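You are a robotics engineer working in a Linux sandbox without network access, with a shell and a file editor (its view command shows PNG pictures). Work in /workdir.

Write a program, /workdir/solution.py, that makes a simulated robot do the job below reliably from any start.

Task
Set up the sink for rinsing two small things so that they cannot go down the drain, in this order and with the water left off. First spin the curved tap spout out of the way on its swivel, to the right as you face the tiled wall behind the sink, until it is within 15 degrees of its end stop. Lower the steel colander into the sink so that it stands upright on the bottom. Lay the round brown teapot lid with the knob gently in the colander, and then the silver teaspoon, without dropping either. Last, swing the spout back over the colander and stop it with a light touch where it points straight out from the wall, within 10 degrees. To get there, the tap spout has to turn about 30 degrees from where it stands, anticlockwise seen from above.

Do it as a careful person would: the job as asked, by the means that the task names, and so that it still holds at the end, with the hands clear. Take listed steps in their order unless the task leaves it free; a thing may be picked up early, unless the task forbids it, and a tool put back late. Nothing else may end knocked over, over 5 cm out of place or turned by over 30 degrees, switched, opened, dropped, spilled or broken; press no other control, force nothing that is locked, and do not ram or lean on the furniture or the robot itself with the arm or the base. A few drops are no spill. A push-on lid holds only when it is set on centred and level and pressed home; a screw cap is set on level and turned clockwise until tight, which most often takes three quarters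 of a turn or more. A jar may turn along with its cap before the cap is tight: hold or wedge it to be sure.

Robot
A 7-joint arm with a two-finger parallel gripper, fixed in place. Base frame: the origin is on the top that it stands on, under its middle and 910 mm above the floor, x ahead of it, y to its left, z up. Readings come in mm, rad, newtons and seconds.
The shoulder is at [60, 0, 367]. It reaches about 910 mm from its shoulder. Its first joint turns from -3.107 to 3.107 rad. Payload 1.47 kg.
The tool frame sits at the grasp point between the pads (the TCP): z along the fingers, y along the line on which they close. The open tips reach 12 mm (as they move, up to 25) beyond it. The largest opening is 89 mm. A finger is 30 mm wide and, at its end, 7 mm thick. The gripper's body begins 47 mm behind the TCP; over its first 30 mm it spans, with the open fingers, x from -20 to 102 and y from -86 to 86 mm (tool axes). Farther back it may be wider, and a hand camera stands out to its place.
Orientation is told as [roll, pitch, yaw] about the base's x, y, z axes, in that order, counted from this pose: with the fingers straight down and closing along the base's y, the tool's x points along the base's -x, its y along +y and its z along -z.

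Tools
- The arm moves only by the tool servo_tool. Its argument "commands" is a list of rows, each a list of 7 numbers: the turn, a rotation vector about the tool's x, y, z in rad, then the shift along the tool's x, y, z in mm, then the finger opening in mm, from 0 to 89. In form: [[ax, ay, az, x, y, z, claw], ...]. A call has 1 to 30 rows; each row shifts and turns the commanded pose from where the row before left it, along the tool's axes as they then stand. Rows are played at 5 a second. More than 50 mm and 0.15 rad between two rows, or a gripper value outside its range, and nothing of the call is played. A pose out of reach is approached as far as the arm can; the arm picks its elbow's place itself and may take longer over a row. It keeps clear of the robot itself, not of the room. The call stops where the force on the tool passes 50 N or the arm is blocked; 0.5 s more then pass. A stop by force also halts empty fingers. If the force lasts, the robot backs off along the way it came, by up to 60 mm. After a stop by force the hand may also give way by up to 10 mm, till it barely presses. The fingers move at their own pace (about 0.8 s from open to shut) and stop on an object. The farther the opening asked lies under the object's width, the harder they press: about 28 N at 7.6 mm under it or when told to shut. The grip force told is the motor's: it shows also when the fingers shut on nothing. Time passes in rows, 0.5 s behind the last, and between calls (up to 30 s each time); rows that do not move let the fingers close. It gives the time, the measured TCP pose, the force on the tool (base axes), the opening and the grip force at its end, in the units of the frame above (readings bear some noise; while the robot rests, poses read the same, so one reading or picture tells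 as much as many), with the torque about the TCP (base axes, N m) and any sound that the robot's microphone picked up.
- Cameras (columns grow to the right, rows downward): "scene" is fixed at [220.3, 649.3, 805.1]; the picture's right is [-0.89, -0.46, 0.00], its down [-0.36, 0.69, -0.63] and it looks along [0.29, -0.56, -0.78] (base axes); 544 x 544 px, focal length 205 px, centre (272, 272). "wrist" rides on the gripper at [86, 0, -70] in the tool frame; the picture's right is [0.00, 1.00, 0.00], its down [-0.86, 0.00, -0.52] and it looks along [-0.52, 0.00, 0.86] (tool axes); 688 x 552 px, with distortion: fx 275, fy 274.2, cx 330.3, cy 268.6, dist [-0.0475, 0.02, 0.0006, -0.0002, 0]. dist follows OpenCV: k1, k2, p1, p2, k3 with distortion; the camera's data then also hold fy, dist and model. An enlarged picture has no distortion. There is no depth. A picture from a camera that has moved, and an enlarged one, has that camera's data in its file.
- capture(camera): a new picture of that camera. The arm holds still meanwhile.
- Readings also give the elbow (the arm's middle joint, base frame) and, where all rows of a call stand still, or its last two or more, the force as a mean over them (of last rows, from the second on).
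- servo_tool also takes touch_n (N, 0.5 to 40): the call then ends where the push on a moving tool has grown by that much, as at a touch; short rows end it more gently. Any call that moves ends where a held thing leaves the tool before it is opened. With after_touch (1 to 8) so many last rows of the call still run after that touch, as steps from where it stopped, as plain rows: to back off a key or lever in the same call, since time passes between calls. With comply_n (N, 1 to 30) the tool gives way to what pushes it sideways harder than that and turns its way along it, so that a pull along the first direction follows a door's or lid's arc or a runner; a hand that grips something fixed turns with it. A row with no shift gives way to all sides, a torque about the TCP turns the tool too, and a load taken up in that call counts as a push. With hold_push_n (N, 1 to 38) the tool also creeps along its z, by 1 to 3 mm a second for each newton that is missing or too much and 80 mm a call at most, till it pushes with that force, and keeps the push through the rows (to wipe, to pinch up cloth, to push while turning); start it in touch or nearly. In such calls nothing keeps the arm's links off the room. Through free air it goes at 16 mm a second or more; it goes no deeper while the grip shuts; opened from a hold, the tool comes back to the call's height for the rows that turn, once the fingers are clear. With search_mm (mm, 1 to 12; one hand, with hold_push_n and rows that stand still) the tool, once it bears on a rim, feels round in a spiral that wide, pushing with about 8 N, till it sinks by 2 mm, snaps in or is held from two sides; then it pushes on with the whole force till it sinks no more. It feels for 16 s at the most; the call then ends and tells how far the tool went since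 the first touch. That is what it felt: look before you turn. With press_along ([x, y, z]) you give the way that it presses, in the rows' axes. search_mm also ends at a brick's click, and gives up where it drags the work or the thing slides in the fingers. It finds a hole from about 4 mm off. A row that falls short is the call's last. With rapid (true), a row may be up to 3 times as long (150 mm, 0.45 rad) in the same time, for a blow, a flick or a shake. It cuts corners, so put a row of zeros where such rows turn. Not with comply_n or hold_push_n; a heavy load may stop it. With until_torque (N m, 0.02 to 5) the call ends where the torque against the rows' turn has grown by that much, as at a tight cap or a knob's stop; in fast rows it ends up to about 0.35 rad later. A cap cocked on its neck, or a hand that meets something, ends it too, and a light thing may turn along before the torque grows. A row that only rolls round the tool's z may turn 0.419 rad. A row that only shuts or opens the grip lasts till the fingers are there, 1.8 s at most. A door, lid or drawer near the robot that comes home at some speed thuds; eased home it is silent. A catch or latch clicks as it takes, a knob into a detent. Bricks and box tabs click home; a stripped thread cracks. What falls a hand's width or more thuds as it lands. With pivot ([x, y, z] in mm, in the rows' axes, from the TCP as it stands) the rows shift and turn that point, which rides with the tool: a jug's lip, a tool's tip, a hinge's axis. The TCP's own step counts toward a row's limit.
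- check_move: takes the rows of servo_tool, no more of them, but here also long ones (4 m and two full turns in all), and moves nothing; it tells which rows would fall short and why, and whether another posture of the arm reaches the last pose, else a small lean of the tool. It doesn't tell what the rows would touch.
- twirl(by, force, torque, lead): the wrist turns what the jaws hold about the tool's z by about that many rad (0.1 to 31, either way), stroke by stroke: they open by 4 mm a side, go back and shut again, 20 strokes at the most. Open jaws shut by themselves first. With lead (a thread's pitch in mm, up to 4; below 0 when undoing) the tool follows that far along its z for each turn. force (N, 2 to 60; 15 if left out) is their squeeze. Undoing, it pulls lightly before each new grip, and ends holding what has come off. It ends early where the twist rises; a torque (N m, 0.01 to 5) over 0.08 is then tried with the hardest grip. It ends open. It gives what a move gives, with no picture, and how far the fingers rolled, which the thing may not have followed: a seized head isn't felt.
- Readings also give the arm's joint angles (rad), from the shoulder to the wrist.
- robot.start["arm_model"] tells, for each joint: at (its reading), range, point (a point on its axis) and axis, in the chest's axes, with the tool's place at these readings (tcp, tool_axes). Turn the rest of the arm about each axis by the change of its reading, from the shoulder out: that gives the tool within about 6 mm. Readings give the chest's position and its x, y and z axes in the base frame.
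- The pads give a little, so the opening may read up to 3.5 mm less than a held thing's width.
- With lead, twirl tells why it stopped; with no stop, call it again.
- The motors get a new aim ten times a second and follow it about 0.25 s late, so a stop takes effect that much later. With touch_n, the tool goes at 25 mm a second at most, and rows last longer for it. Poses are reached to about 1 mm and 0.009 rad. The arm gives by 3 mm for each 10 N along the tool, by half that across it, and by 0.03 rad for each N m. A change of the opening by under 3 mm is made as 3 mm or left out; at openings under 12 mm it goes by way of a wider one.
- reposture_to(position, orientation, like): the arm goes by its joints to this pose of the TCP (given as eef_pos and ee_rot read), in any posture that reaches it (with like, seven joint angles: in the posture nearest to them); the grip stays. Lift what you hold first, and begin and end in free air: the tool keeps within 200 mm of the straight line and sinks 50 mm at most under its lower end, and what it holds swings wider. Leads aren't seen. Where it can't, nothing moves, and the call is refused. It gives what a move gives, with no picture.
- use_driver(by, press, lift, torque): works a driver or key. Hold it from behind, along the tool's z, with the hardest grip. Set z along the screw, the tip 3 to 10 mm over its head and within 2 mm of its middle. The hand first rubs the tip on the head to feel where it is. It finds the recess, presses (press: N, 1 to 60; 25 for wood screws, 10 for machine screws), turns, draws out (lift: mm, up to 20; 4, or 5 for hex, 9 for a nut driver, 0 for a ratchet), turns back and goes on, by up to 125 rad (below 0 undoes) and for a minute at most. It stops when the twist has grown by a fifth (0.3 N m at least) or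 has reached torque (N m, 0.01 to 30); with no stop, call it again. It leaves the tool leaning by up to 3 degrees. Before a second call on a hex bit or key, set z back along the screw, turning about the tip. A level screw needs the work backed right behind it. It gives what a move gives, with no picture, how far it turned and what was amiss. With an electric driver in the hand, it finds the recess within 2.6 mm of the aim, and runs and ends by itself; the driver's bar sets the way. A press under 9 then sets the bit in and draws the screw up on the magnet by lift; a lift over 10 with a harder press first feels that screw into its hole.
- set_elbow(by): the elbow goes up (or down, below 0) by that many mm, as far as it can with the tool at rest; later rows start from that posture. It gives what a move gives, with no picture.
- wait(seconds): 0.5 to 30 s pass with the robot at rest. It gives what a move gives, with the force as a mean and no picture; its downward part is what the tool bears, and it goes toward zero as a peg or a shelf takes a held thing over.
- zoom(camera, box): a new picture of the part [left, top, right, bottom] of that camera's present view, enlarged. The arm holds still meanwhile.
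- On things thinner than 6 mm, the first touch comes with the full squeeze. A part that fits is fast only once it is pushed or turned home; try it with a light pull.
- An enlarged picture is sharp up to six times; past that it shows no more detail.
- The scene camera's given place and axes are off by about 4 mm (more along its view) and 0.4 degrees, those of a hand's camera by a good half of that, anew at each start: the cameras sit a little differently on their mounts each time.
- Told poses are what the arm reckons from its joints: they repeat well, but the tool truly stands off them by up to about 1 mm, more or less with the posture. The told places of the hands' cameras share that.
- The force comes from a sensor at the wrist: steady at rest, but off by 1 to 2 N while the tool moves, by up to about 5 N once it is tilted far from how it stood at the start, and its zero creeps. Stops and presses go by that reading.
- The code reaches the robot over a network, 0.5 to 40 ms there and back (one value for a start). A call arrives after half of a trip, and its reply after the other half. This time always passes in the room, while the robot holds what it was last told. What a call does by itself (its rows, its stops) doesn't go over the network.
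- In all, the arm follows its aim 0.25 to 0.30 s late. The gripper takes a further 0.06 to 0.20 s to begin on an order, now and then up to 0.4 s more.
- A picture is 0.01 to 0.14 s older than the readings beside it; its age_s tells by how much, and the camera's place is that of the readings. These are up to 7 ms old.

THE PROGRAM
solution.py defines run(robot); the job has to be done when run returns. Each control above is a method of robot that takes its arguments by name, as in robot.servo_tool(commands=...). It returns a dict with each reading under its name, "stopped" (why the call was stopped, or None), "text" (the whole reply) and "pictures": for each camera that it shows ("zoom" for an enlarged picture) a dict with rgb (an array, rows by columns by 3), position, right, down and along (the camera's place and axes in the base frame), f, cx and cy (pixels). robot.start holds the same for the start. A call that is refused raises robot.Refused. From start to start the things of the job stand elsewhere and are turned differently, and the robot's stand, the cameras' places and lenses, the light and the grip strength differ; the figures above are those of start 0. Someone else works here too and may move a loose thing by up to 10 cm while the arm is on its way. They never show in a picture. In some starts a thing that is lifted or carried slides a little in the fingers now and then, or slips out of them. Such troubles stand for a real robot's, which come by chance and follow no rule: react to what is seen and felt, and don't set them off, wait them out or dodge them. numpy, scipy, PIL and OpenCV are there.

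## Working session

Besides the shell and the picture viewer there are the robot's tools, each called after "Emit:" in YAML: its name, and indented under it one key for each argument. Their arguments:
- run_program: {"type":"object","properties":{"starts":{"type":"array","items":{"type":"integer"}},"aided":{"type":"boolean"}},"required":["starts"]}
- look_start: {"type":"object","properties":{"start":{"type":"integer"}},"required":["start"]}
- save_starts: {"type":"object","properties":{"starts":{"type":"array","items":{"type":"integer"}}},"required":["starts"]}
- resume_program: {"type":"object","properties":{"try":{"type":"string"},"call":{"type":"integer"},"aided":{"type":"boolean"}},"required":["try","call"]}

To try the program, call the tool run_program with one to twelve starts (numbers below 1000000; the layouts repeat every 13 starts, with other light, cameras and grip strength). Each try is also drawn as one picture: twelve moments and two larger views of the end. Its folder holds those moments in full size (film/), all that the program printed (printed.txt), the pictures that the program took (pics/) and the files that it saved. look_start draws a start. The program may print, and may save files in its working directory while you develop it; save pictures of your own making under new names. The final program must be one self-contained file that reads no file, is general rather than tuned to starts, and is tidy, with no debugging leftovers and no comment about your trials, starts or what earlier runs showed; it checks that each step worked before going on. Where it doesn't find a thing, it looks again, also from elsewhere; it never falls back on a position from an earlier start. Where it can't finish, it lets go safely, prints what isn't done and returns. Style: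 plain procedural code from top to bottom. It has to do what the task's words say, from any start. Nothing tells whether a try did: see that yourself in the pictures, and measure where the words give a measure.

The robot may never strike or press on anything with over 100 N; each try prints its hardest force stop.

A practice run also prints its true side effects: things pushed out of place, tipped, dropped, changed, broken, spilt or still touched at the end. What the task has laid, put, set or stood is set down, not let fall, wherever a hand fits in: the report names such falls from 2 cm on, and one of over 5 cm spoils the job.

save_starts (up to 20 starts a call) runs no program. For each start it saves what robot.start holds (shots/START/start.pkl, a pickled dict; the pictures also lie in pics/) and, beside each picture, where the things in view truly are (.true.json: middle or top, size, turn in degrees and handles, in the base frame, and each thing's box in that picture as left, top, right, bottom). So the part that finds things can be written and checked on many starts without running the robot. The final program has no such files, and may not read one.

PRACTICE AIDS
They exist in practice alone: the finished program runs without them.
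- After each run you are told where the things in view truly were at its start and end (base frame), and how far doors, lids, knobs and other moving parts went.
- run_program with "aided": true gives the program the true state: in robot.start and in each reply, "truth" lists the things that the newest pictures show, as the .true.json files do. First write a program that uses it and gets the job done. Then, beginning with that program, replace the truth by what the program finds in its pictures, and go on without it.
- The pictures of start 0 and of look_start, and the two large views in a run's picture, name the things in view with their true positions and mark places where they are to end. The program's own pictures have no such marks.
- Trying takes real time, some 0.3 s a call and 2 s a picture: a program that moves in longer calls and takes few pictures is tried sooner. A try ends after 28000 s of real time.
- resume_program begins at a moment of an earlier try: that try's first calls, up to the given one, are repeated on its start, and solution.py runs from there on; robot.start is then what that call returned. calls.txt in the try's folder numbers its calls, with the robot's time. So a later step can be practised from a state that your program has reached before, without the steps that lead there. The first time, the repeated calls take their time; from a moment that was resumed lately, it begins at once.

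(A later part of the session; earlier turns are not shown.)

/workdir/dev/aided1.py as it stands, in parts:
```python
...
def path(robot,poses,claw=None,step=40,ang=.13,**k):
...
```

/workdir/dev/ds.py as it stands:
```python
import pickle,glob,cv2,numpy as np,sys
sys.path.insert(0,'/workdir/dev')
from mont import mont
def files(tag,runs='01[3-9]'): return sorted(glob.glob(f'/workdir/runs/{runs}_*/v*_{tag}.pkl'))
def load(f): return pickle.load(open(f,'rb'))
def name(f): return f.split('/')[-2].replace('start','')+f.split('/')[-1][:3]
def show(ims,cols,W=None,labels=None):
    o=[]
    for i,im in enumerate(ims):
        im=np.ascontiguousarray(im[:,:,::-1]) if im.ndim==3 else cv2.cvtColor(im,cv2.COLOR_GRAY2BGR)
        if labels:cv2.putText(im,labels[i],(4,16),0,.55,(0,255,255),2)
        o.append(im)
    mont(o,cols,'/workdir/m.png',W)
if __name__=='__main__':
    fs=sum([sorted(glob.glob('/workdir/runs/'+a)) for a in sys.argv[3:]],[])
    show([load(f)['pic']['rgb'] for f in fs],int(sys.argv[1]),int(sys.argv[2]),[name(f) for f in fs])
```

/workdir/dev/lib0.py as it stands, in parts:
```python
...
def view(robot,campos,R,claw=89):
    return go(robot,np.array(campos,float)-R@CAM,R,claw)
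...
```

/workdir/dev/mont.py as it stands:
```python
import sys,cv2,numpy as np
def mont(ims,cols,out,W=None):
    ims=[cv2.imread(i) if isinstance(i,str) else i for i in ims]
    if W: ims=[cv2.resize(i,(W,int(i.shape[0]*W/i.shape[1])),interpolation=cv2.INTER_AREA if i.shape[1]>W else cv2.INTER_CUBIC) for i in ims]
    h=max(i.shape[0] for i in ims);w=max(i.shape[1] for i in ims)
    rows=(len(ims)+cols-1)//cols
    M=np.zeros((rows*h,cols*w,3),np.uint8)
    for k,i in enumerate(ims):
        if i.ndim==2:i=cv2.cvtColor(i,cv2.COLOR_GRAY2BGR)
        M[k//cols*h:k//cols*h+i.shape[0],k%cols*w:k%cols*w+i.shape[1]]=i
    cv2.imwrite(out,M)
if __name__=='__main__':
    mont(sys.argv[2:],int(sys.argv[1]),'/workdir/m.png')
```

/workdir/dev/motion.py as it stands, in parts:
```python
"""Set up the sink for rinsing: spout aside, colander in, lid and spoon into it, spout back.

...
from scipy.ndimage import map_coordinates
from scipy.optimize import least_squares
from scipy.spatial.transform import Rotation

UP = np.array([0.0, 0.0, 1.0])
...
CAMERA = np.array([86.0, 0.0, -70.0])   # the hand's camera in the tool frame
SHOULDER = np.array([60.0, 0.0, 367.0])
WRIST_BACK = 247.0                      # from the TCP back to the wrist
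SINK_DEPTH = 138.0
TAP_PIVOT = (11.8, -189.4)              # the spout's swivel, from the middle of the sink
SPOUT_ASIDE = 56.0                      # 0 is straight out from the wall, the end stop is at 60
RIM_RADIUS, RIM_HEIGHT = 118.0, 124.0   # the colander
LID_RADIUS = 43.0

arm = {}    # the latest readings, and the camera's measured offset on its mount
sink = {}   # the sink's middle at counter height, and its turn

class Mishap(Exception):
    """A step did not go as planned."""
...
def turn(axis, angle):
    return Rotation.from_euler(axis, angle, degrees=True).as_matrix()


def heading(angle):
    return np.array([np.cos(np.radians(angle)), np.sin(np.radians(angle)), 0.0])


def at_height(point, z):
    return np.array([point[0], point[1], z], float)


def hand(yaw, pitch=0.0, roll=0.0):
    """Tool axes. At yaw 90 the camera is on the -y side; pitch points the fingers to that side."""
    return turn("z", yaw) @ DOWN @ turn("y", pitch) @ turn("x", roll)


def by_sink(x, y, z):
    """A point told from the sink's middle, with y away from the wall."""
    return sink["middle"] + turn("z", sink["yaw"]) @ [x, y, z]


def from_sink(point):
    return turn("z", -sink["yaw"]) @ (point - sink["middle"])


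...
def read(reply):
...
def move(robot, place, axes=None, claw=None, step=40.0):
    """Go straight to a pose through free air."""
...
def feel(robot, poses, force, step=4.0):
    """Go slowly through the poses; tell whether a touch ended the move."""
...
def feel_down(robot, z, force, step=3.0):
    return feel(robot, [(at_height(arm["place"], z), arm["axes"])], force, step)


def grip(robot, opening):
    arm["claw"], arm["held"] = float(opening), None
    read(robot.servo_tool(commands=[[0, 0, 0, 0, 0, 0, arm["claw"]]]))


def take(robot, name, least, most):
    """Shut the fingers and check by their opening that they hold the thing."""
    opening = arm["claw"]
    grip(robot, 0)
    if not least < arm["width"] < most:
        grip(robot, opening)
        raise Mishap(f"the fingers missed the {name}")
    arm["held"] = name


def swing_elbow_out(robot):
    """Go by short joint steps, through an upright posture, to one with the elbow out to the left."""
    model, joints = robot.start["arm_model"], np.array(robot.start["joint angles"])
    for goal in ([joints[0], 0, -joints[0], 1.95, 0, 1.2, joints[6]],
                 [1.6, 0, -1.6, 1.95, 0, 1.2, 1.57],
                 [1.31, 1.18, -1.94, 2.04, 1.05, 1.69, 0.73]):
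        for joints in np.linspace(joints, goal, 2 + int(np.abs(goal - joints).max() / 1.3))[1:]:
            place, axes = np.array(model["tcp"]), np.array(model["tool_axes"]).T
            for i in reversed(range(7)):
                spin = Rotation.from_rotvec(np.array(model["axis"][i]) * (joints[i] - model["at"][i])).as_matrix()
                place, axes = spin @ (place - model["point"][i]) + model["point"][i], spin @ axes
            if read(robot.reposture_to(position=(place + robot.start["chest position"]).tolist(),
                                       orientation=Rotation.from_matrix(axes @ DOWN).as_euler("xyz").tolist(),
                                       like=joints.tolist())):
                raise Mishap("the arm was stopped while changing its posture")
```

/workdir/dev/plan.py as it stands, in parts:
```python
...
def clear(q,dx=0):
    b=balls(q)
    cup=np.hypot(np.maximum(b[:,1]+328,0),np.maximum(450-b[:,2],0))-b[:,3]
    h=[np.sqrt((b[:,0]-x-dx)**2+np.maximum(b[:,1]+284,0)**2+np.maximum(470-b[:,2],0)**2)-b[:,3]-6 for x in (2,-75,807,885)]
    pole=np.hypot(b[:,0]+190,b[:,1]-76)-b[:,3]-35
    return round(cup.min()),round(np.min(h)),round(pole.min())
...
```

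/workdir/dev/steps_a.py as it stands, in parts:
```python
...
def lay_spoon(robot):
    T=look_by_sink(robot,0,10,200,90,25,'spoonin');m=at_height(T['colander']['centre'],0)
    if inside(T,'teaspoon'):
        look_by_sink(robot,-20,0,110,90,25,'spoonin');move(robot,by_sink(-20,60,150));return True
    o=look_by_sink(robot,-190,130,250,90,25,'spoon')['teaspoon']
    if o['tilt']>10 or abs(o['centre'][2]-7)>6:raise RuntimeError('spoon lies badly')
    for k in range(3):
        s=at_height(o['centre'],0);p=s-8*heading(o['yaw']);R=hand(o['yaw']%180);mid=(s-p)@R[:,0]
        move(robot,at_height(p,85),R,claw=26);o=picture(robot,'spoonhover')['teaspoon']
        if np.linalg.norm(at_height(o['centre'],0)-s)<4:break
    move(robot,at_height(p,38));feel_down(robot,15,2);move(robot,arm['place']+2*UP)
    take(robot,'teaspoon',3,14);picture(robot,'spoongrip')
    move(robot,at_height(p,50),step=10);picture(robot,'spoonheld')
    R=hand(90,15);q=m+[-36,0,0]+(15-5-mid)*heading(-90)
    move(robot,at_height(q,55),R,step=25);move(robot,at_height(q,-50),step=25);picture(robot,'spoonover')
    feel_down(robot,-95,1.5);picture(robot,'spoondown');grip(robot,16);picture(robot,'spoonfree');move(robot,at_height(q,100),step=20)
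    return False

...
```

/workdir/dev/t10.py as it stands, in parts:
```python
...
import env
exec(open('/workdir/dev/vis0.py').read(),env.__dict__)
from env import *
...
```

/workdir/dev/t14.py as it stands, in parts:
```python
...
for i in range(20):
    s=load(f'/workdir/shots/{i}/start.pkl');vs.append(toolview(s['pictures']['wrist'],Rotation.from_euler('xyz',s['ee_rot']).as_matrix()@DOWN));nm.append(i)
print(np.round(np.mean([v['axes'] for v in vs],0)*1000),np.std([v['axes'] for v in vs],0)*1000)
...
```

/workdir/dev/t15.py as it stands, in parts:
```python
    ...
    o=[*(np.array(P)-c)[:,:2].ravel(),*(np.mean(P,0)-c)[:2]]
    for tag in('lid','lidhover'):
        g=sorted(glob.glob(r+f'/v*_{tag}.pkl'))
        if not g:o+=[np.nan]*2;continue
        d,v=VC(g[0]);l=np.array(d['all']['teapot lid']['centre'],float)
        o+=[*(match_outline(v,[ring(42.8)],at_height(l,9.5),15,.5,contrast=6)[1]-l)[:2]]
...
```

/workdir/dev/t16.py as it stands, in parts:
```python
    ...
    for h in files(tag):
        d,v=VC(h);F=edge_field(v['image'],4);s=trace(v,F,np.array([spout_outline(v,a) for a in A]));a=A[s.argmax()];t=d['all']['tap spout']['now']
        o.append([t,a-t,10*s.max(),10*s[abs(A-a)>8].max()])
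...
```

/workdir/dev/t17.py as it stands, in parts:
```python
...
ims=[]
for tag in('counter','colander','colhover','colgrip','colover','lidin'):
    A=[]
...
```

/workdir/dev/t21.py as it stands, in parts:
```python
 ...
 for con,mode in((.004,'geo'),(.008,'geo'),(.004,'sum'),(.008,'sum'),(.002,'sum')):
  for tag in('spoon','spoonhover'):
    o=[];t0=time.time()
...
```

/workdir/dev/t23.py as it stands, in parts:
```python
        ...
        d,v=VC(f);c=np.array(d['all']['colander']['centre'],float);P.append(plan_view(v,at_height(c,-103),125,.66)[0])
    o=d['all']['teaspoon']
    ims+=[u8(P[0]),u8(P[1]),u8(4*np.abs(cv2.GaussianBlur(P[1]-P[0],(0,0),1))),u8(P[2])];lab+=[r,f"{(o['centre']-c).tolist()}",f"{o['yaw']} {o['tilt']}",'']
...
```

View /workdir/m.png

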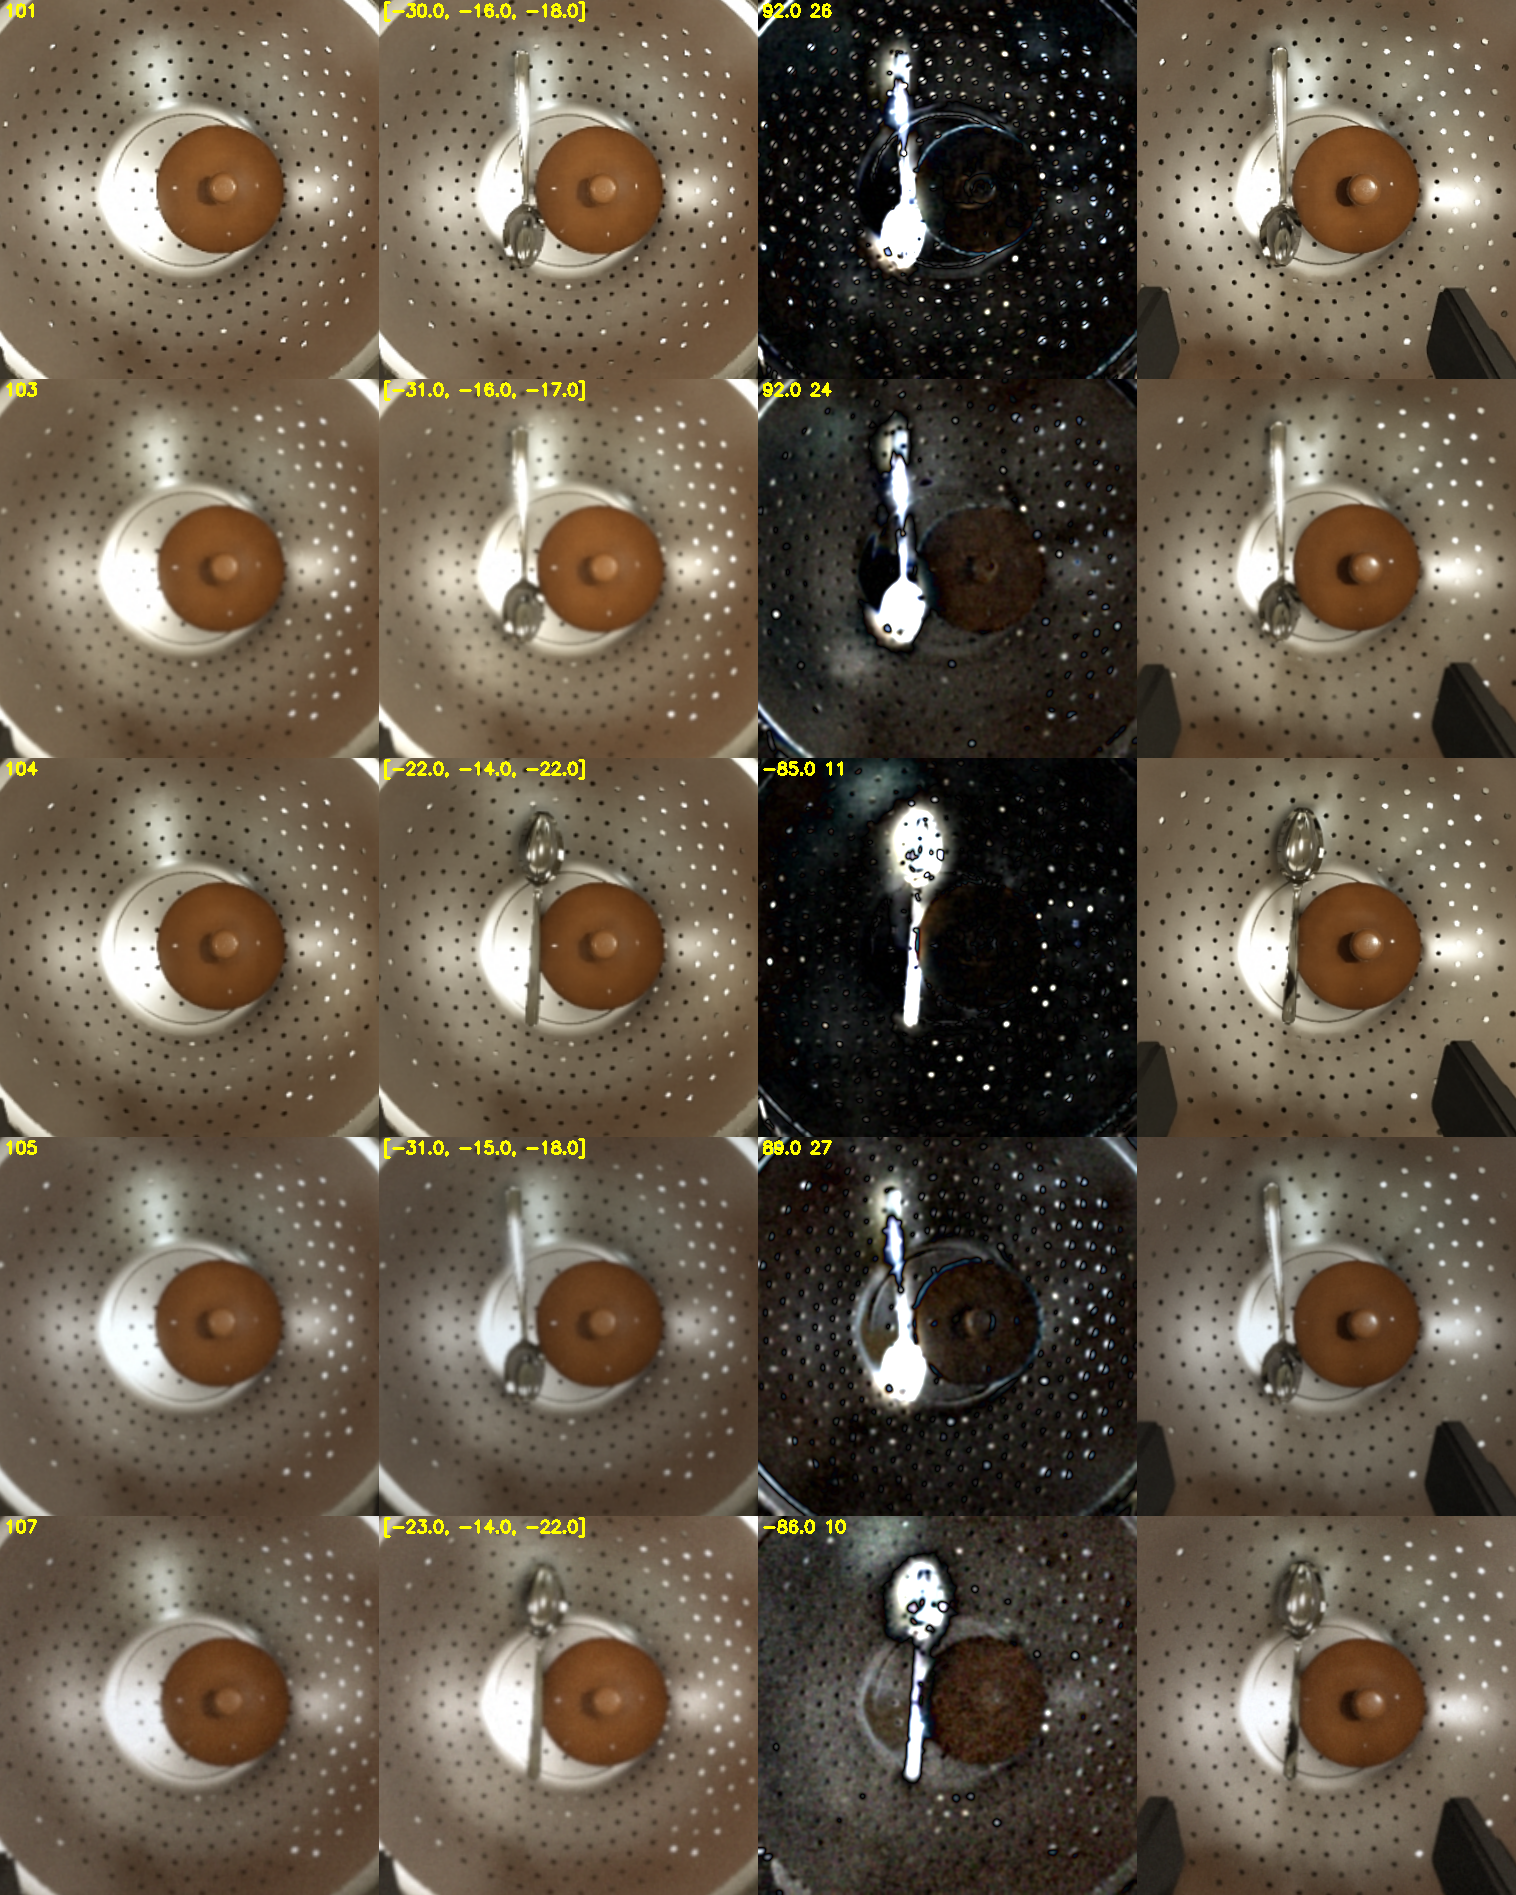

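```bash
cd /workdir/dev && cp vis0.py vis_old.py && cp env.py env_old.py && cat > vis0.py <<'E'


# Seeing

def picture(robot):
    shot = robot.capture(camera="wrist")["pictures"]["wrist"]
    return {"image": np.asarray(shot["rgb"], np.float32),
            "place": np.array(shot["position"]) + arm["axes"] @ arm["camera offset"],
            "axes": np.array([shot["right"], shot["down"], shot["along"]], float),
            "lens": (shot["f"], shot.get("fy", shot["f"]), shot["cx"], shot["cy"], *shot.get("dist", [0] * 5))}


def project(view, points):
    """Pixel columns and rows of points, and whether the camera sees them past the gripper's body."""
    fx, fy, cx, cy, k1, k2, p1, p2, k3 = view["lens"]
    x, y, z = np.moveaxis((points - view["place"]) @ view["axes"].T, -1, 0)
    x, y = x / np.maximum(z, 1.0), y / np.maximum(z, 1.0)
    r = np.minimum(x * x + y * y, 4.0)
    radial = 1 + r * (k1 + r * (k2 + r * k3))
    u = cx + fx * (x * radial + 2 * p1 * x * y + p2 * (r + 2 * x * x))
    v = cy + fy * (y * radial + 2 * p2 * x * y + p1 * (r + 2 * y * y))
    return u, v, (z > 1) & (y < 0.66) & (u > 2) & (u < view["image"].shape[1] - 3) & (v > 2)


def plan_view(view, middle, reach, pixel):
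    """The level plane through middle as seen from above: columns along x, rows along y."""
    steps = pixel * np.arange(-int(reach / pixel), int(reach / pixel) + 1)
    points = middle + np.dstack([*np.meshgrid(steps, steps), np.zeros((len(steps),) * 2)])
    u, v, seen = project(view, points)
    image = cv2.remap(view["image"], u.astype(np.float32), v.astype(np.float32), cv2.INTER_LINEAR,
                      borderMode=cv2.BORDER_REPLICATE)
    return {"image": image, "seen": seen, "points": points, "middle": middle, "pixel": pixel}


def edge_field(image, contrast=5.0):
    """The squared direction of edges, as complex numbers of size near 1 where an edge is clear."""
    down, right = np.gradient(cv2.GaussianBlur(image, (0, 0), 1.0), axis=(0, 1))
    way = 1j * right - down
    return (way ** 2).mean(-1) / ((np.abs(way) ** 2).mean(-1) + contrast ** 2)


def colour_field(image, contrast=0.012):
    """The direction of edges between grey and brown; it runs anticlockwise round a greyer thing."""
    smooth = cv2.GaussianBlur(image, (0, 0), 1.0)
    down, right = np.gradient((smooth[..., 0] - smooth[..., 2]) / (smooth.sum(-1) + 10))
    way = 1j * right - down
    return way / np.hypot(np.abs(way), contrast)


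def ring(radius, half_x=0.0, half_y=0.0):
    """A circle, or a rectangle with corners of that radius, as complex numbers."""
    around = np.exp(1j * np.radians(np.arange(2.5, 365, 5)))
    return radius * around + half_x * np.sign(around.real) + 1j * half_y * np.sign(around.imag)


def line_scores(field, line, half, power):
    """How well the field follows a line, given in pixels, at each place where the line could lie."""
    length = np.r_[0, np.cumsum(np.abs(np.diff(line)))]
    points = np.interp(np.arange(0, length[-1], 0.5), length, line)
    way = np.gradient(points)
    kernel = np.zeros((2 * half + 1,) * 2, complex)
    cells = np.round(points.imag).astype(int) + half, np.round(points.real).astype(int) + half
    np.add.at(kernel, cells, (way / np.abs(way)) ** power / len(points))
    pairs = [np.dstack([part.real, part.imag]).astype(np.float32) for part in (field, kernel)]
    return np.maximum(cv2.matchTemplate(*pairs, cv2.TM_CCORR), 0)


def match_outline(plan, lines, yaws=(0.0,), by_colour=False):
    """Score, place and yaw at which all lines of an outline fit a plan view best."""
    field = (colour_field if by_colour else edge_field)(plan["image"]) * plan["seen"]
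    half = int(max(np.abs(line).max() for line in lines) / plan["pixel"]) + 2
    best = (-1.0, None, None)
    for yaw in yaws:
        turned = [line * np.exp(1j * np.radians(yaw)) / plan["pixel"] for line in lines]
        scores = np.prod([line_scores(field, line, half, 1 if by_colour else 2) for line in turned], 0)
        scores **= 1 / len(lines)
        if scores.max() > best[0]:
            row, column = np.unravel_index(scores.argmax(), scores.shape)
            around = cv2.getRectSubPix(scores, (3, 3), (float(column), float(row)))
            fine = [(c - a) / max(2 * (2 * b - a - c), 1e-6) for a, b, c in (around[1], around[:, 1])]
            shift = np.add((column, row), fine) - len(scores) // 2
            best = scores.max(), plan["middle"] + plan["pixel"] * np.r_[shift, 0], float(yaw)
    return best


def trace(view, field, lines):
    """How well the picture's edges follow lines in space, for each set of lines that is given."""
    u, v, seen = project(view, lines)
    way = np.gradient(u + 1j * v, axis=-1)
    edges = map_coordinates(field.real, [v, u], order=1) + 1j * map_coordinates(field.imag, [v, u], order=1)
    fit = (edges * (np.abs(way) / way) ** 2).real * seen
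    return fit.sum((-1, -2)) / np.maximum(seen.sum((-1, -2)), 0.5 * np.prod(seen.shape[-2:]))


def grid(*ranges):
    return np.stack(np.meshgrid(*ranges), -1).reshape(-1, len(ranges))


def calibrate_camera(view):
    """Measure how far the camera sits off its told place, from where it sees the open fingers."""
    edges = [((15, 52.8, -4), (15, 52.8, 11)), ((15, 51.8, 12), (15, 47.8, 12)),
             ((11, 44.5, 10.8), (-10, 44.5, 10.8)), ((-13.2, 44.5, 7), (-13.2, 44.5, -19))]
    fingers = np.array([np.linspace(*edge, 8) * [1, side, 1] for edge in edges for side in (1, -1)])
    in_tool = dict(view, place=CAMERA, axes=view["axes"] @ arm["axes"])
    field, offset = edge_field(view["image"], 12.0), np.zeros(3)
    for steps in (np.arange(-12, 12.1), np.arange(-1, 1.1, 0.25)):
        offsets = offset + grid(steps, steps, steps)
        scores = trace(in_tool, field, fingers - offsets[:, None, None])
        offset = offsets[scores.argmax()]
    if scores.max() > 0.4:
        arm["camera offset"] = offset


# The things: each of these gives a score from 0 to 1 for how well it was seen, a place and a turn

def see_sink(view, near):
    outline = [ring(55, 109, 93), np.r_[185 - 100j, ring(25, 161, 151)[:36] - 1, -187 - 100j]]
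    _, place, yaw = match_outline(plan_view(view, at_height(near, 0), 480, 3), outline[:1], range(-30, 31, 3))
    _, place, yaw = match_outline(plan_view(view, place, 260, 1), outline, yaw + np.arange(-4, 4.1, 0.5))
    score, drain, _ = match_outline(plan_view(view, at_height(place, -SINK_DEPTH), 80, 1), [ring(59.5)])
    return score, at_height(drain, 0), yaw


def see_spout(view):
    """Fit both edges of the front half of the arch."""
    angles, bend, outlines = np.arange(-65, 65.1, 0.5), np.radians(np.linspace(-3, 100, 40))[:, None], []
    for angle in angles:
        out = heading(sink["yaw"] + 90 + angle)
        tube = by_sink(*TAP_PIVOT, 147) + 56 * (out + np.cos(bend) * out + np.sin(bend) * UP)
        side = np.cross(np.gradient(tube, axis=0), tube - view["place"])
        side *= 9 / np.linalg.norm(side, axis=1, keepdims=True)
        outlines.append([tube + side, tube - side])
    scores = trace(view, edge_field(view["image"], 4.0), np.array(outlines))
    return scores.max(), by_sink(*TAP_PIVOT, 0), angles[scores.argmax()]


def see_colander(view, near, foot=0.0):
    """Fit both edges of the rim, which works only if the colander stands upright at this level."""
    plan = plan_view(view, at_height(near, foot + RIM_HEIGHT), 320, 1.5)
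    score, place, _ = match_outline(plan, [ring(119.8), ring(112)])
    handle = np.array([118 - 32j, 140 - 28j, 147 - 20j, 147 + 20j, 140 + 28j, 118 + 32j])
    plan = plan_view(view, place - 3 * UP, 156, 1.5)
    turns = sink["yaw"] + np.arange(-90, 90, 2)
    yaw = max((match_outline(plan, [side * handle], turns) for side in (1, -1)), key=lambda fit: fit[0])[2]
    return score, at_height(place, foot), yaw


def see_lid(view, near, foot=0.0):
    plan = plan_view(view, at_height(near, foot + 9.5), 280, 1)
    return match_outline(plan, np.array_split(ring(42.8)[::-1], 3), by_colour=True)


def spoon_outline():
    """The two sides of the bowl and of the handle, anticlockwise, with the bowl towards +x."""
    bowl = 47 + 23 * ring(1)[:36].real + 14j * ring(1)[:36].imag
    handle = np.array([20 + 2.3j, -50 + 4.3j, -66 + 4j, -69])
    return [bowl, handle, handle[::-1].conj(), bowl[::-1].conj()]


def see_spoon(view, near):
    plan = plan_view(view, at_height(near, 8), 280, 2)
    x, y, _ = np.moveaxis(from_sink(plan["points"]), -1, 0)
    plan["seen"] &= (np.abs(x) > 186) | (y > 177)
    return match_outline(plan, spoon_outline(), range(0, 360, 4), by_colour=True)


def see_spoon_in_colander(view, middle):
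    return match_outline(plan_view(view, middle + 35 * UP, 125, 1.5), spoon_outline(), range(0, 360, 3))
E
python3 - <<'E'
s=open('motion.py').read()
s=s.replace('return turn("z", -sink["yaw"]) @ (point - sink["middle"])','return (point - sink["middle"]) @ turn("z", sink["yaw"])')
s=s.replace('from scipy.optimize import least_squares\n','')
s=s.replace('RIM_RADIUS, RIM_HEIGHT = 118.0, 124.0   # the colander\nLID_RADIUS = 43.0\n','RIM_HEIGHT = 124.0                      # of the colander\n')
open('motion.py','w').write(s)
E
cat > env.py <<'E'
import sys,os,time;sys.path.insert(0,'/workdir/dev')
from ds import *
exec(open('/workdir/dev/motion.py').read())
exec(open('/workdir/dev/vis0.py').read())
np.set_printoptions(precision=1,suppress=True,linewidth=170)
def u8(a): return np.clip(a,0,255).astype(np.uint8)
class Fake:
    def __init__(s,d):s.d=d
    def capture(s,camera):return {'pictures':{'wrist':s.d['pic']}}
def V(d):
    arm.update(axes=d['R'],place=d['p']);return picture(Fake(d))
def VC(f):
    run=os.path.dirname(f);fn=run+'/off3.pkl'
    if not os.path.exists(fn):
        d=load(sorted(glob.glob(run+'/v*.pkl'))[0]);arm['camera offset']=np.zeros(3);calibrate_camera(V(d))
        pickle.dump((arm['camera offset'],see_sink(V(d),np.array([430,-380,0.]))),open(fn,'wb'))
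    off,(s,m,y)=load(fn);arm['camera offset']=off;sink.update(middle=m,yaw=y)
    d=load(f);return d,V(d)
def report(tag,o,t0=None):
    o=np.array(o,float);print(f'{tag:14s} n={len(o)} score {o[:,0].min():.2f}/{o[:,0].mean():.2f}/{o[:,0].max():.2f} err',o[:,1:].mean(0),o[:,1:].std(0),np.abs(o[:,1:]).max(0),'' if t0 is None else f'{(time.time()-t0)/len(o):.1f}s',flush=True)
E
cat > t24.py <<'E'
from env import *
def test(tag,fn,nm,sel=lambda d,f:True,per=360,lab=''):
    o=[];t0=time.time()
    for f in files(tag):
        d,v=VC(f)
        if not sel(d,f):continue
        T=d['all'][nm];c=np.array(T.get('centre',T.get('top')),float);s,p,y=fn(v,d,c)
        o.append([s,*(p-c)[:2],(y-T.get('now',T.get('yaw'))+per/2)%per-per/2])
    report(tag+lab,o,t0)
for k in '123':test('sink',lambda v,d,c:see_sink(v,np.array([430,-380,0.])),'sink',lambda d,f:name(f)[-1]==k,180)
test('insink',lambda v,d,c:see_sink(v,c),'sink',lambda d,f:'v08' in f,180)
for t in('spout','spoutb'):test(t,lambda v,d,c:see_spout(v),'tap spout')
for t in('counter','colander','colhover'):test(t,lambda v,d,c:see_colander(v,by_sink(-420,50,0)),'colander',per=180)
test('lid',lambda v,d,c:see_colander(v,by_sink(-420,50,0)),'colander',per=180,lab=' absent')
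test('insink',lambda v,d,c:see_colander(v,sink['middle'],-138),'colander',lambda d,f:'v08' in f,180,' absent')
test('lidin',lambda v,d,c:see_colander(v,sink['middle'],-138),'colander',per=180)
for t in('lid','lidhover','lidgrip','spoon'):test(t,lambda v,d,c:see_lid(v,by_sink(-240,0,0)),'teapot lid')
for k in (0,1):test('lidin',lambda v,d,c:see_lid(v,sink['middle'],-112),'teapot lid',lambda d,f:(d['all']['teapot lid']['centre'][2]<0)==k,lab=str(k))
for t in('spoon','spoonhover','spoongrip','end'):test(t,lambda v,d,c:see_spoon(v,by_sink(-230,110,0)),'teaspoon')
for k in (0,1):test('spoonin',lambda v,d,c:see_spoon_in_colander(v,at_height(d['all']['colander']['centre'],-138)),'teaspoon',lambda d,f:(d['all']['teaspoon']['centre'][2]<0)==k,lab=str(k))
E
python3 t24.py
```

```text
sink           n=12 score 0.85/0.91/0.94 err [-1.1 -3.   0.5] [1.8 1.6 0.9] [4.2 7.1 2. ] 1.5s
sink           n=12 score 0.92/0.95/0.97 err [-3.1 -2.5  0.8] [1.6 1.7 0.5] [5.9 6.9 2. ] 0.6s
sink           n=12 score 0.70/0.78/0.83 err [-3.5 -1.6  1.6] [1.3 1.2 0.4] [5.7 3.6 2. ] 0.6s
insink         n=12 score 0.92/0.95/0.96 err [-1.6 -3.3  0. ] [1.4 1.5 0.4] [4.3 7.2 1. ] 0.6s
spout          n=46 score 0.39/0.61/0.74 err [ 25.6 -32.9   2.6] [15.   8.6  2.1] [48.1 47.   8.3] 0.0s
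spoutb         n=46 score 0.44/0.67/0.83 err [ 25.6 -32.9   1. ] [15.   8.6  1.1] [48.1 47.   4.3] 0.0s
counter        n=15 score 0.20/0.26/0.30 err [0.8 1.3 0.3] [0.7 1.7 1.9] [2.2 3.6 3.5] 0.6s
colander       n=15 score 0.73/0.85/0.89 err [ 0.4  0.2 -0.1] [0.8 1.5 1.4] [2.1 4.3 3.5] 0.6s
colhover       n=12 score 0.40/0.60/0.67 err [2.8 0.1 1. ] [0.8 1.2 0.9] [3.7 2.5 2. ] 0.6s
lid absent     n=11 score 0.10/0.11/0.15 err [-308.2   -0.9   69.5] [2.2 3.5 7.9] [311.3   7.   88. ] 0.6s
insink absent  n=12 score 0.26/0.27/0.29 err [433.2  -2.6 -53.7] [3.4 0.9 1.6] [439.6   4.4  56. ] 0.5s
lidin          n=22 score 0.78/0.90/0.95 err [ 0.4 -0.6  0.4] [1.3 1.1 1.4] [3.6 3.  3. ] 0.6s
lid            n=11 score 0.86/0.93/0.97 err [  0.5  -0.6 -66.7] [  1.1   1.2 127.3] [  2.4   3.5 180. ] 0.1s
lidhover       n=11 score 0.91/0.95/0.97 err [  0.1   1.  -66.7] [  0.5   1.1 127.3] [  0.8   2.4 180. ] 0.1s
lidgrip        n=11 score 0.69/0.73/0.76 err [  0.1   1.2 -66.7] [  0.6   1.2 127.3] [  1.5   2.5 180. ] 0.1s
spoon          n=11 score 0.28/0.30/0.31 err [-77.4  61.7  27.1] [ 20.1  13.5 108.1] [136.9 101.4 172. ] 0.1s
lidin0         n=11 score 0.20/0.23/0.26 err [169.7  16.9 -66.7] [164.3 112.7 127.3] [448.1 213.1 180. ] 0.1s
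lidin1         n=11 score 0.94/0.96/0.96 err [ 0.7 -1.1 27.1] [  1.7   1.1 108.1] [  4.9   3.4 172. ] 0.1s
spoon          n=11 score 0.69/0.81/0.88 err [ 0.1 -0.1  1. ] [1.6 1.3 2. ] [4.5 2.4 4. ] 1.6s
spoonhover     n=13 score 0.70/0.83/0.90 err [1.2 1.  0.2] [2.3 2.3 1.7] [7.8 8.3 4. ] 1.6s
spoongrip      n=11 score 0.46/0.66/0.82 err [ 0.5  6.8 -7.7] [ 7.1 22.1 25.4] [16.5 75.  88. ] 1.5s
end            n=11 score 0.43/0.46/0.54 err [-291.4  240.     4.6] [93.6 10.9 77.9] [403.8 257.9 157. ] 1.8s
spoonin0       n=11 score 0.35/0.37/0.42 err [ 233.4 -165.3  -14. ] [47.6 44.  62.4] [290.4 228.4 143. ] 1.3s
spoonin1       n=22 score 0.37/0.47/0.57 err [  0.3 -10.1   4.9] [13.4 16.9 10.1] [58.4 41.9 48. ] 1.2s
```

```bash
cd /workdir/dev && python3 - <<'E'
s=open('vis0.py').read()
a=s.index('def see_spoon_in_colander')
s=s[:a]+'''def new_area(before, after, middle):
    """How many square mm of the colander's floor differ between two pictures from one place."""
    old, new = (cv2.GaussianBlur(plan_view(view, middle + 35 * UP, 95, 1)["image"], (0, 0), 1.5)
                for view in (before, after))
    changed = np.abs(new / np.median(new) - old / np.median(old)).max(-1) > 0.2
    return cv2.morphologyEx(changed.astype(np.uint8), cv2.MORPH_OPEN, np.ones((5, 5))).sum()
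'''
open('vis0.py','w').write(s)
s=open('motion.py').read()
s=s.replace('TAP_PIVOT = (11.8, -189.4)','TAP_PIVOT = (10.6, -187.7)')
open('motion.py','w').write(s)
s=open('env.py').read()
s=s.replace("see_sink(V(d),np.array([430,-380,0.]))","see_sink(V(load((sorted(glob.glob(run+'/v*_insink.pkl'))+sorted(glob.glob(run+'/v02*.pkl')))[0])),np.array([430,-380,0.]))").replace('off3','off4')
open('env.py','w').write(s)
E
cat > t25.py <<'E'
from env import *
exec(open('t24.py').read().split("for k in '123'")[0])
for t in('spout','spoutb'):test(t,lambda v,d,c:see_spout(v),'tap spout')
for r in sorted(glob.glob('/workdir/runs/01[34]_*')):
    a=sorted(glob.glob(r+'/v*_lidin.pkl'));b=sorted(glob.glob(r+'/v*_spoonin.pkl'))
    if not b:continue
    d,v0=VC(a[-1]);m=at_height(d['all']['colander']['centre'],-138)
    print(new_area(v0,VC(b[0])[1],m),new_area(v0,VC(b[1])[1],m),new_area(VC(glob.glob(r+'/v16*')[0])[1],VC(a[0])[1],m) if '109' not in r else '',end=' | ')
E
python3 t25.py
```

```text
spout          n=46 score 0.50/0.64/0.73 err [ 22.4 -31.7   0.6] [14.6  8.6  1.1] [38.4 45.9  4.8] 0.2s
spoutb         n=46 score 0.53/0.67/0.77 err [ 22.4 -31.7   0.1] [14.6  8.6  0.8] [38.4 45.9  2. ] 0.0s
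30 2903 0 | 0 2413 0 | 23 2561 12 | 25 2320 9 | 0 2636 0 | 0 2754 20 | 0 2581 0 | 0 2932 0 | 25 3586  | 0 2525 0 | 0 2179 0 | 
```

```bash
cd /workdir/dev && python3 - <<'E'
s=open('vis0.py').read()
s=s.replace('def see_sink(view, near):','def see_sink(view):').replace('def see_colander(view, near, foot=0.0):','def see_colander(view, foot=0.0):').replace('def see_lid(view, near, foot=0.0):','def see_lid(view, foot=0.0):').replace('def see_spoon(view, near):','def see_spoon(view):')
s=s.replace('at_height(near,','at_height(view["place"],')
s=s.replace('''    _, place, yaw = match_outline(plan_view(view, at_height(view["place"], 0), 480, 3), outline[:1], range(-30, 31, 3))
''','''    plan = plan_view(view, at_height(view["place"], 0), 480, 3)
    _, place, yaw = match_outline(plan, outline[:1], range(-30, 31, 3))
''')
open('vis0.py','w').write(s)
s=open('motion.py').read()
s=s.replace('''
arm = {}''','''
# Where the camera goes to look: x, y, z from the middle of the sink, and the hand's yaw and pitch.
SINK_VIEWS = [(0, 10, 210, 90, 25), (-15, 30, 240, 105, 25)]
SPOUT_VIEWS = [(-105, -5, 290, 125, 50), (-10, 25, 300, 100, 45)]
COLANDER_VIEWS = [(-370, 70, 320, 45, 35), (-440, 30, 320, 45, 35), (-310, 50, 320, 60, 35)]
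LID_VIEWS = [(-220, 20, 240, 45, 22), (-300, 60, 260, 45, 25), (-170, 175, 250, 90, 25)]
SPOON_VIEWS = [(-170, 175, 250, 90, 25), (-240, 60, 250, 90, 25), (-300, 100, 260, 45, 25)]

arm = {}''')
s=s.replace('''    arm["held"] = name
''','''    arm["held"], arm["taken at"] = name, (arm["place"], arm["axes"])
''')
open('motion.py','w').write(s)
E
cat > steps.py <<'E'


# Looking round

def look(robot, camera, axes):
    move(robot, camera - axes @ CAMERA, axes, claw=89)
    return picture(robot)


def look_by_sink(robot, x, y, z, yaw, pitch):
    return look(robot, by_sink(x, y, z), hand(sink["yaw"] + yaw, pitch))


def search(robot, name, see, least, viewpoints):
    """Look from one viewpoint after another until the thing is seen well enough."""
    for viewpoint in viewpoints:
        score, place, yaw = see(look_by_sink(robot, *viewpoint))
        if score > least:
            return place, yaw
    raise Mishap(f"the {name} is not to be seen")


def confirm(robot, name, see, least, place):
    """Look once more from close by, since someone may have moved the thing meanwhile."""
    score, now, _ = see(picture(robot))
    if score < least or np.linalg.norm(now - place) > 7:
        raise Mishap(f"the {name} is no longer where it was seen")


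def look_into_colander(robot):
    """A picture from above the sink, and the colander's place if it stands upright on the bottom."""
    view = look_by_sink(robot, *SINK_VIEWS[0])
    score, middle, _ = see_colander(view, foot=-SINK_DEPTH)
    return view, middle if score > 0.55 else None


# The steps: each looks first, and tells True if it sees its work done; else it has a go at it

def find_sink(robot):
    for x, y in ((430, -330), (320, -300), (560, -300)):
        view = look(robot, np.array([x, y, 330.0]), hand(90, 28))
        calibrate_camera(view)
        score, sink["middle"], sink["yaw"] = see_sink(view)
        if score > 0.6:
            sink["middle"], sink["yaw"] = search(robot, "sink", see_sink, 0.6, SINK_VIEWS)
            return True
    raise Mishap("the sink is not to be seen")


def fork(angle, back=0.0):
    """The pose with one finger on each side of the spout, when that stands at this angle."""
    axes = hand(sink["yaw"] + 104 + 0.65 * angle, 50)
    return by_sink(*TAP_PIVOT, 179) + 102 * heading(sink["yaw"] + 90 + angle) - back * axes[:, 2], axes


def swing_spout(robot, goal):
    """One finger of the open fork swings the spout, and the other stops it lightly at the goal."""
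    _, angle = search(robot, "spout", see_spout, 0.45, SPOUT_VIEWS)
    if abs(angle - goal) < 5:
        return True
    move(robot, *fork(angle, 70), claw=36)
    if feel(robot, [fork(angle)], 4, step=8):
        raise Mishap("a finger met the spout")
    way = np.sign(goal - angle)
    arc = np.linspace(angle, goal + (FORK_PLAY + 1) * way, 10)[1:]
    feel(robot, [fork(part) for part in arc], 4, step=12)
    feel(robot, [fork(goal - FORK_PLAY * way)], 3)
    move(robot, *fork(goal))
    move(robot, *fork(goal, 70), step=20)
    return False


def swing_spout_aside(robot):
    return swing_spout(robot, SPOUT_ASIDE)


def swing_spout_back(robot):
    return swing_spout(robot, 0.0)


def rim_grasp(middle, side):
    """The pose that pinches the colander's rim on this side, leaning as its wall does."""
    return middle + 117 * UP + 111 * heading(side), hand(side + 90, 0, -20)


def lower_colander(robot):
    if look_into_colander(robot)[1] is not None:
        return True
    middle, yaw = search(robot, "colander", see_colander, 0.5, COLANDER_VIEWS)
    place, axes = rim_grasp(middle, np.clip(sink["yaw"] + 45, yaw + 33, yaw + 90))

    # Close to the base the arm can't fold enough for that grip; another one first moves it out.
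    out, wrist = np.zeros(3), place - WRIST_BACK * axes[:, 2] - SHOULDER
    too_close = np.linalg.norm(wrist[:2]) < 225
    if too_close:
        while np.linalg.norm((wrist + out)[:2]) < 240:
            out += 2 * heading(sink["yaw"] - 45)
        axes = axes @ turn("z", 180) @ turn("y", 24)

    move(robot, place - 65 * axes[:, 2], axes, claw=40)
    confirm(robot, "colander", see_colander, 0.3, middle)
    if feel(robot, [(place, axes)], 4, step=8):
        raise Mishap("a finger met the colander")
    take(robot, "colander", 3, 20)
    move(robot, place + 20 * UP, step=10)
    if too_close:
        move(robot, place + 20 * UP + out, step=15)
        feel_down(robot, place[2] - 15, 3)
        let_go(robot, 22)
        return False

    goal, axes = rim_grasp(by_sink(0.5, 3, -SINK_DEPTH), sink["yaw"] + 45)
    x, y, _ = from_sink(place)
    move(robot, by_sink(x + 10, max(y, 118), 173), axes, step=20)
    move(robot, by_sink(-20, 118, 173), step=25)
    move(robot, at_height(goal, 173), step=25)
    for nudge in (0, 7, -7, 0):     # an early touch is a handle on the sink's edge
        move(robot, goal + 36 * UP + nudge * heading(sink["yaw"]), step=15)
        if not feel_down(robot, goal[2] - 20, 3):
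            raise Mishap("the bottom of the sink was not felt")
        if arm["place"][2] < goal[2] + 7:
            break
    arm["held"] = None
    move(robot, arm["place"] + 5 * axes[:, 1], claw=20)
    let_go(robot, 20)
    return False


def lay_lid(robot):
    view, middle = look_into_colander(robot)
    if middle is None:
        raise Mishap("the colander is not upright in the sink")
    score, place, _ = see_lid(view, foot=26 - SINK_DEPTH)
    if score > 0.5 and np.linalg.norm((place - middle)[:2]) < 80:
        sink["without spoon"] = view
        return True
    place, _ = search(robot, "lid", see_lid, 0.55, LID_VIEWS)
    move(robot, at_height(place, 100), hand(sink["yaw"] - 70), claw=44)
    confirm(robot, "lid", see_lid, 0.55, place)
    move(robot, at_height(place, 66))
    if feel_down(robot, 48.5, 2) and arm["place"][2] > 54:
        raise Mishap("a finger met the lid")
    take(robot, "lid", 12, 26)
    move(robot, at_height(place, 70), step=10)
    move(robot, at_height(middle, 70), hand(sink["yaw"]), step=25)
    move(robot, at_height(middle + 26 * heading(sink["yaw"]), -45), step=25)
    if not feel_down(robot, -80, 2):
        raise Mishap("the bottom of the colander was not felt")
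    let_go(robot, 34)
    return False


def lay_spoon(robot):
    view, middle = look_into_colander(robot)
    if middle is None:
        raise Mishap("the colander is not upright in the sink")
    if new_area(sink["without spoon"], view, middle) > 700:
        return True
    centre, yaw = search(robot, "spoon", see_spoon, 0.6, SPOON_VIEWS)
    place, axes = centre - 8 * heading(yaw), hand((yaw + 20) % 180 - 20)
    move(robot, at_height(place, 85), axes, claw=26)
    confirm(robot, "spoon", see_spoon, 0.55, centre)
    move(robot, at_height(place, 38))
    feel_down(robot, 15, 2)
    move(robot, arm["place"] + 2 * UP)
    take(robot, "spoon", 3, 14)
    move(robot, at_height(place, 50), step=10)
    goal = middle + turn("z", sink["yaw"]) @ [-36, (centre - place) @ axes[:, 0] - 10, 0]
    move(robot, at_height(goal, 55), hand(sink["yaw"] + 90, 15), step=25)
    move(robot, at_height(goal, -50), step=25)
    if not feel_down(robot, -95, 1.5):
        raise Mishap("the bottom of the colander was not felt")
    let_go(robot, 16)
    return False


def recover(robot):
    """Set down what is still held where it was taken, and get the fingers clear."""
    if arm["held"]:
        place, axes = arm["taken at"]
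        try:
            move(robot, at_height(arm["place"], place[2] + 50), step=15)
            move(robot, place + 50 * UP, axes, step=20)
        except Mishap as mishap:
            print(f"While putting it back, {mishap}.")
        feel_down(robot, place[2] - SINK_DEPTH, 2.5)
    if arm["claw"] < 80:
        let_go(robot, max(arm["claw"], arm["width"] + 14))


def carry_out(robot, step):
    for _ in range(6):
        try:
            if step(robot):
                return True
        except Mishap as mishap:
            print(f"Trying again, as {mishap}.")
            recover(robot)
    return False


def run(robot):
    arm.update({"claw": 89.0, "held": None, "camera offset": np.zeros(3)})
    sink.clear()
    read(robot.start)
    to_do = [("finding the sink", find_sink),
             ("swinging the spout aside", swing_spout_aside),
             ("lowering the colander into the sink", lower_colander),
             ("laying the teapot lid in the colander", lay_lid),
             ("laying the teaspoon in the colander", lay_spoon),
             ("swinging the spout back", swing_spout_back)]
    try:
        swing_elbow_out(robot)
        while to_do and carry_out(robot, to_do[0][1]):
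            to_do.pop(0)
    except (Mishap, robot.Refused) as trouble:
        print(f"Stopping, as {trouble}.")
    print("Not done: " + ", ".join(name for name, _ in to_do) + "." if to_do else "All done.")
E
python3 - <<'E'
s=open('motion.py').read()
s=s.replace('''def swing_elbow_out''','''def let_go(robot, opening):
    """Open the fingers a little, draw them back along their length and rise clear of the sink."""
    grip(robot, min(opening, 89))
    move(robot, arm["place"] - 60 * arm["axes"][:, 2], step=15)
    move(robot, at_height(arm["place"], max(arm["place"][2], 100)))


def swing_elbow_out''')
s=s.replace('RIM_HEIGHT = 124.0','FORK_PLAY = 4.0                         # the turn of the spout from the fork\'s middle to a finger\nRIM_HEIGHT = 124.0')
open('motion.py','w').write(s)
E
cat > hook.py <<'E'


import pickle,sys
class Spy:
    def __init__(s,robot):
        s.r=robot;s.start=robot.start;s.Refused=robot.Refused;s.log=open('log.txt','w');s.T={};s.n=0;s.k=0
    def say(s,*a):print(*a,file=s.log,flush=True)
    def __getattr__(s,name):
        f=getattr(s.r,name)
        def g(**k):
            r=f(**k);s.k+=1
            t=r.get('truth',[]);t=t.get('things',t) if isinstance(t,dict) else t
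            if isinstance(t,dict):t=sum([v if isinstance(v,list) else [v] for v in t.values()],[])
            T={o['name']:o for o in t}
            if 'elbow' in r and name not in('capture','zoom'):
                s.say(s.k,name[:5],len(k.get('commands','')),'t',r['time'],r['eef_pos'],'el',round(r['elbow'][2]),'q',np.round(r['joint angles'],1)[3:],'F',r['contact_force'],*(['T',r['wrist_torque']] if arm['held'] else []),'w',r['gripper_width'],('STOP '+r['stopped'][:110]) if r.get('stopped') else '')
                x=[t for t in r['text'].split('\n') if t.split(':')[0] not in('time','eef_pos','ee_rot','contact_force','wrist_torque','gripper_width','gripper_force','joint angles','elbow','chest position','chest axes','stopped','stops so far') and not t.startswith(('joints allow','stopped in','hardest press'))]
                if x:s.say('    NOTE',' | '.join(x)[:300])
            if name in('capture','zoom'):
                s.T.update(T);s.n+=1
                fr=sys._getframe(1);st=[]
                while fr and fr.f_code.co_name not in('run','carry_out'):st.append(fr.f_code.co_name);fr=fr.f_back
                tag='-'.join(x.split('_')[-1] for x in st[::-1] if x not in('picture','look','look_by_sink','swing_spout'))
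                pic=r['pictures']['zoom' if name=='zoom' else k['camera']]
                pickle.dump(dict(pic=pic,truth=T,all=dict(s.T),p=arm['place'],R=arm['axes'],w=arm['width'],offset=arm['camera offset'],sink={k:sink[k] for k in('middle','yaw') if k in sink}),open(f"v{s.n:02d}_{tag}.pkl",'wb'))
                s.say(s.k,' SNAP',s.n,tag,*[f"{k[-5:]}{o['centre'] if 'now' not in o else ''} {o.get('now',o.get('yaw'))}/{o.get('tilt','')}" for k,o in T.items() if k in('tap spout','colander','teapot lid','teaspoon')])
            return r
        return g
def _wrap(n):
    f=globals()[n]
    def g(*a,**k):
        r=f(*a,**k);_spy.say('      SEE',n,*([round(float(r[0]),2),np.round(r[1],1).tolist(),r[2]] if isinstance(r,tuple) else [r]));return r
    globals()[n]=g
for _n in('see_sink','see_spout','see_colander','see_lid','see_spoon','new_area'):_wrap(_n)
_run=run;_let_go=let_go;_recover=recover
def let_go(robot,opening):
    if SNAPS:picture(robot)
    _let_go(robot,opening)
def recover(robot):
    _spy.say('RECOVER');picture(robot);_recover(robot)
def run(robot):
    global _spy
    _spy=Spy(robot);_run(_spy)
SNAPS=True
E
cat > build.sh <<'E'
cd /workdir/dev; cat motion.py vis0.py steps.py $* > ../solution.py
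E
sh build.sh hook.py; cd ..; python3 -c "import solution"; wc solution.py
```

```text
  608  3323 27258 solution.py
```

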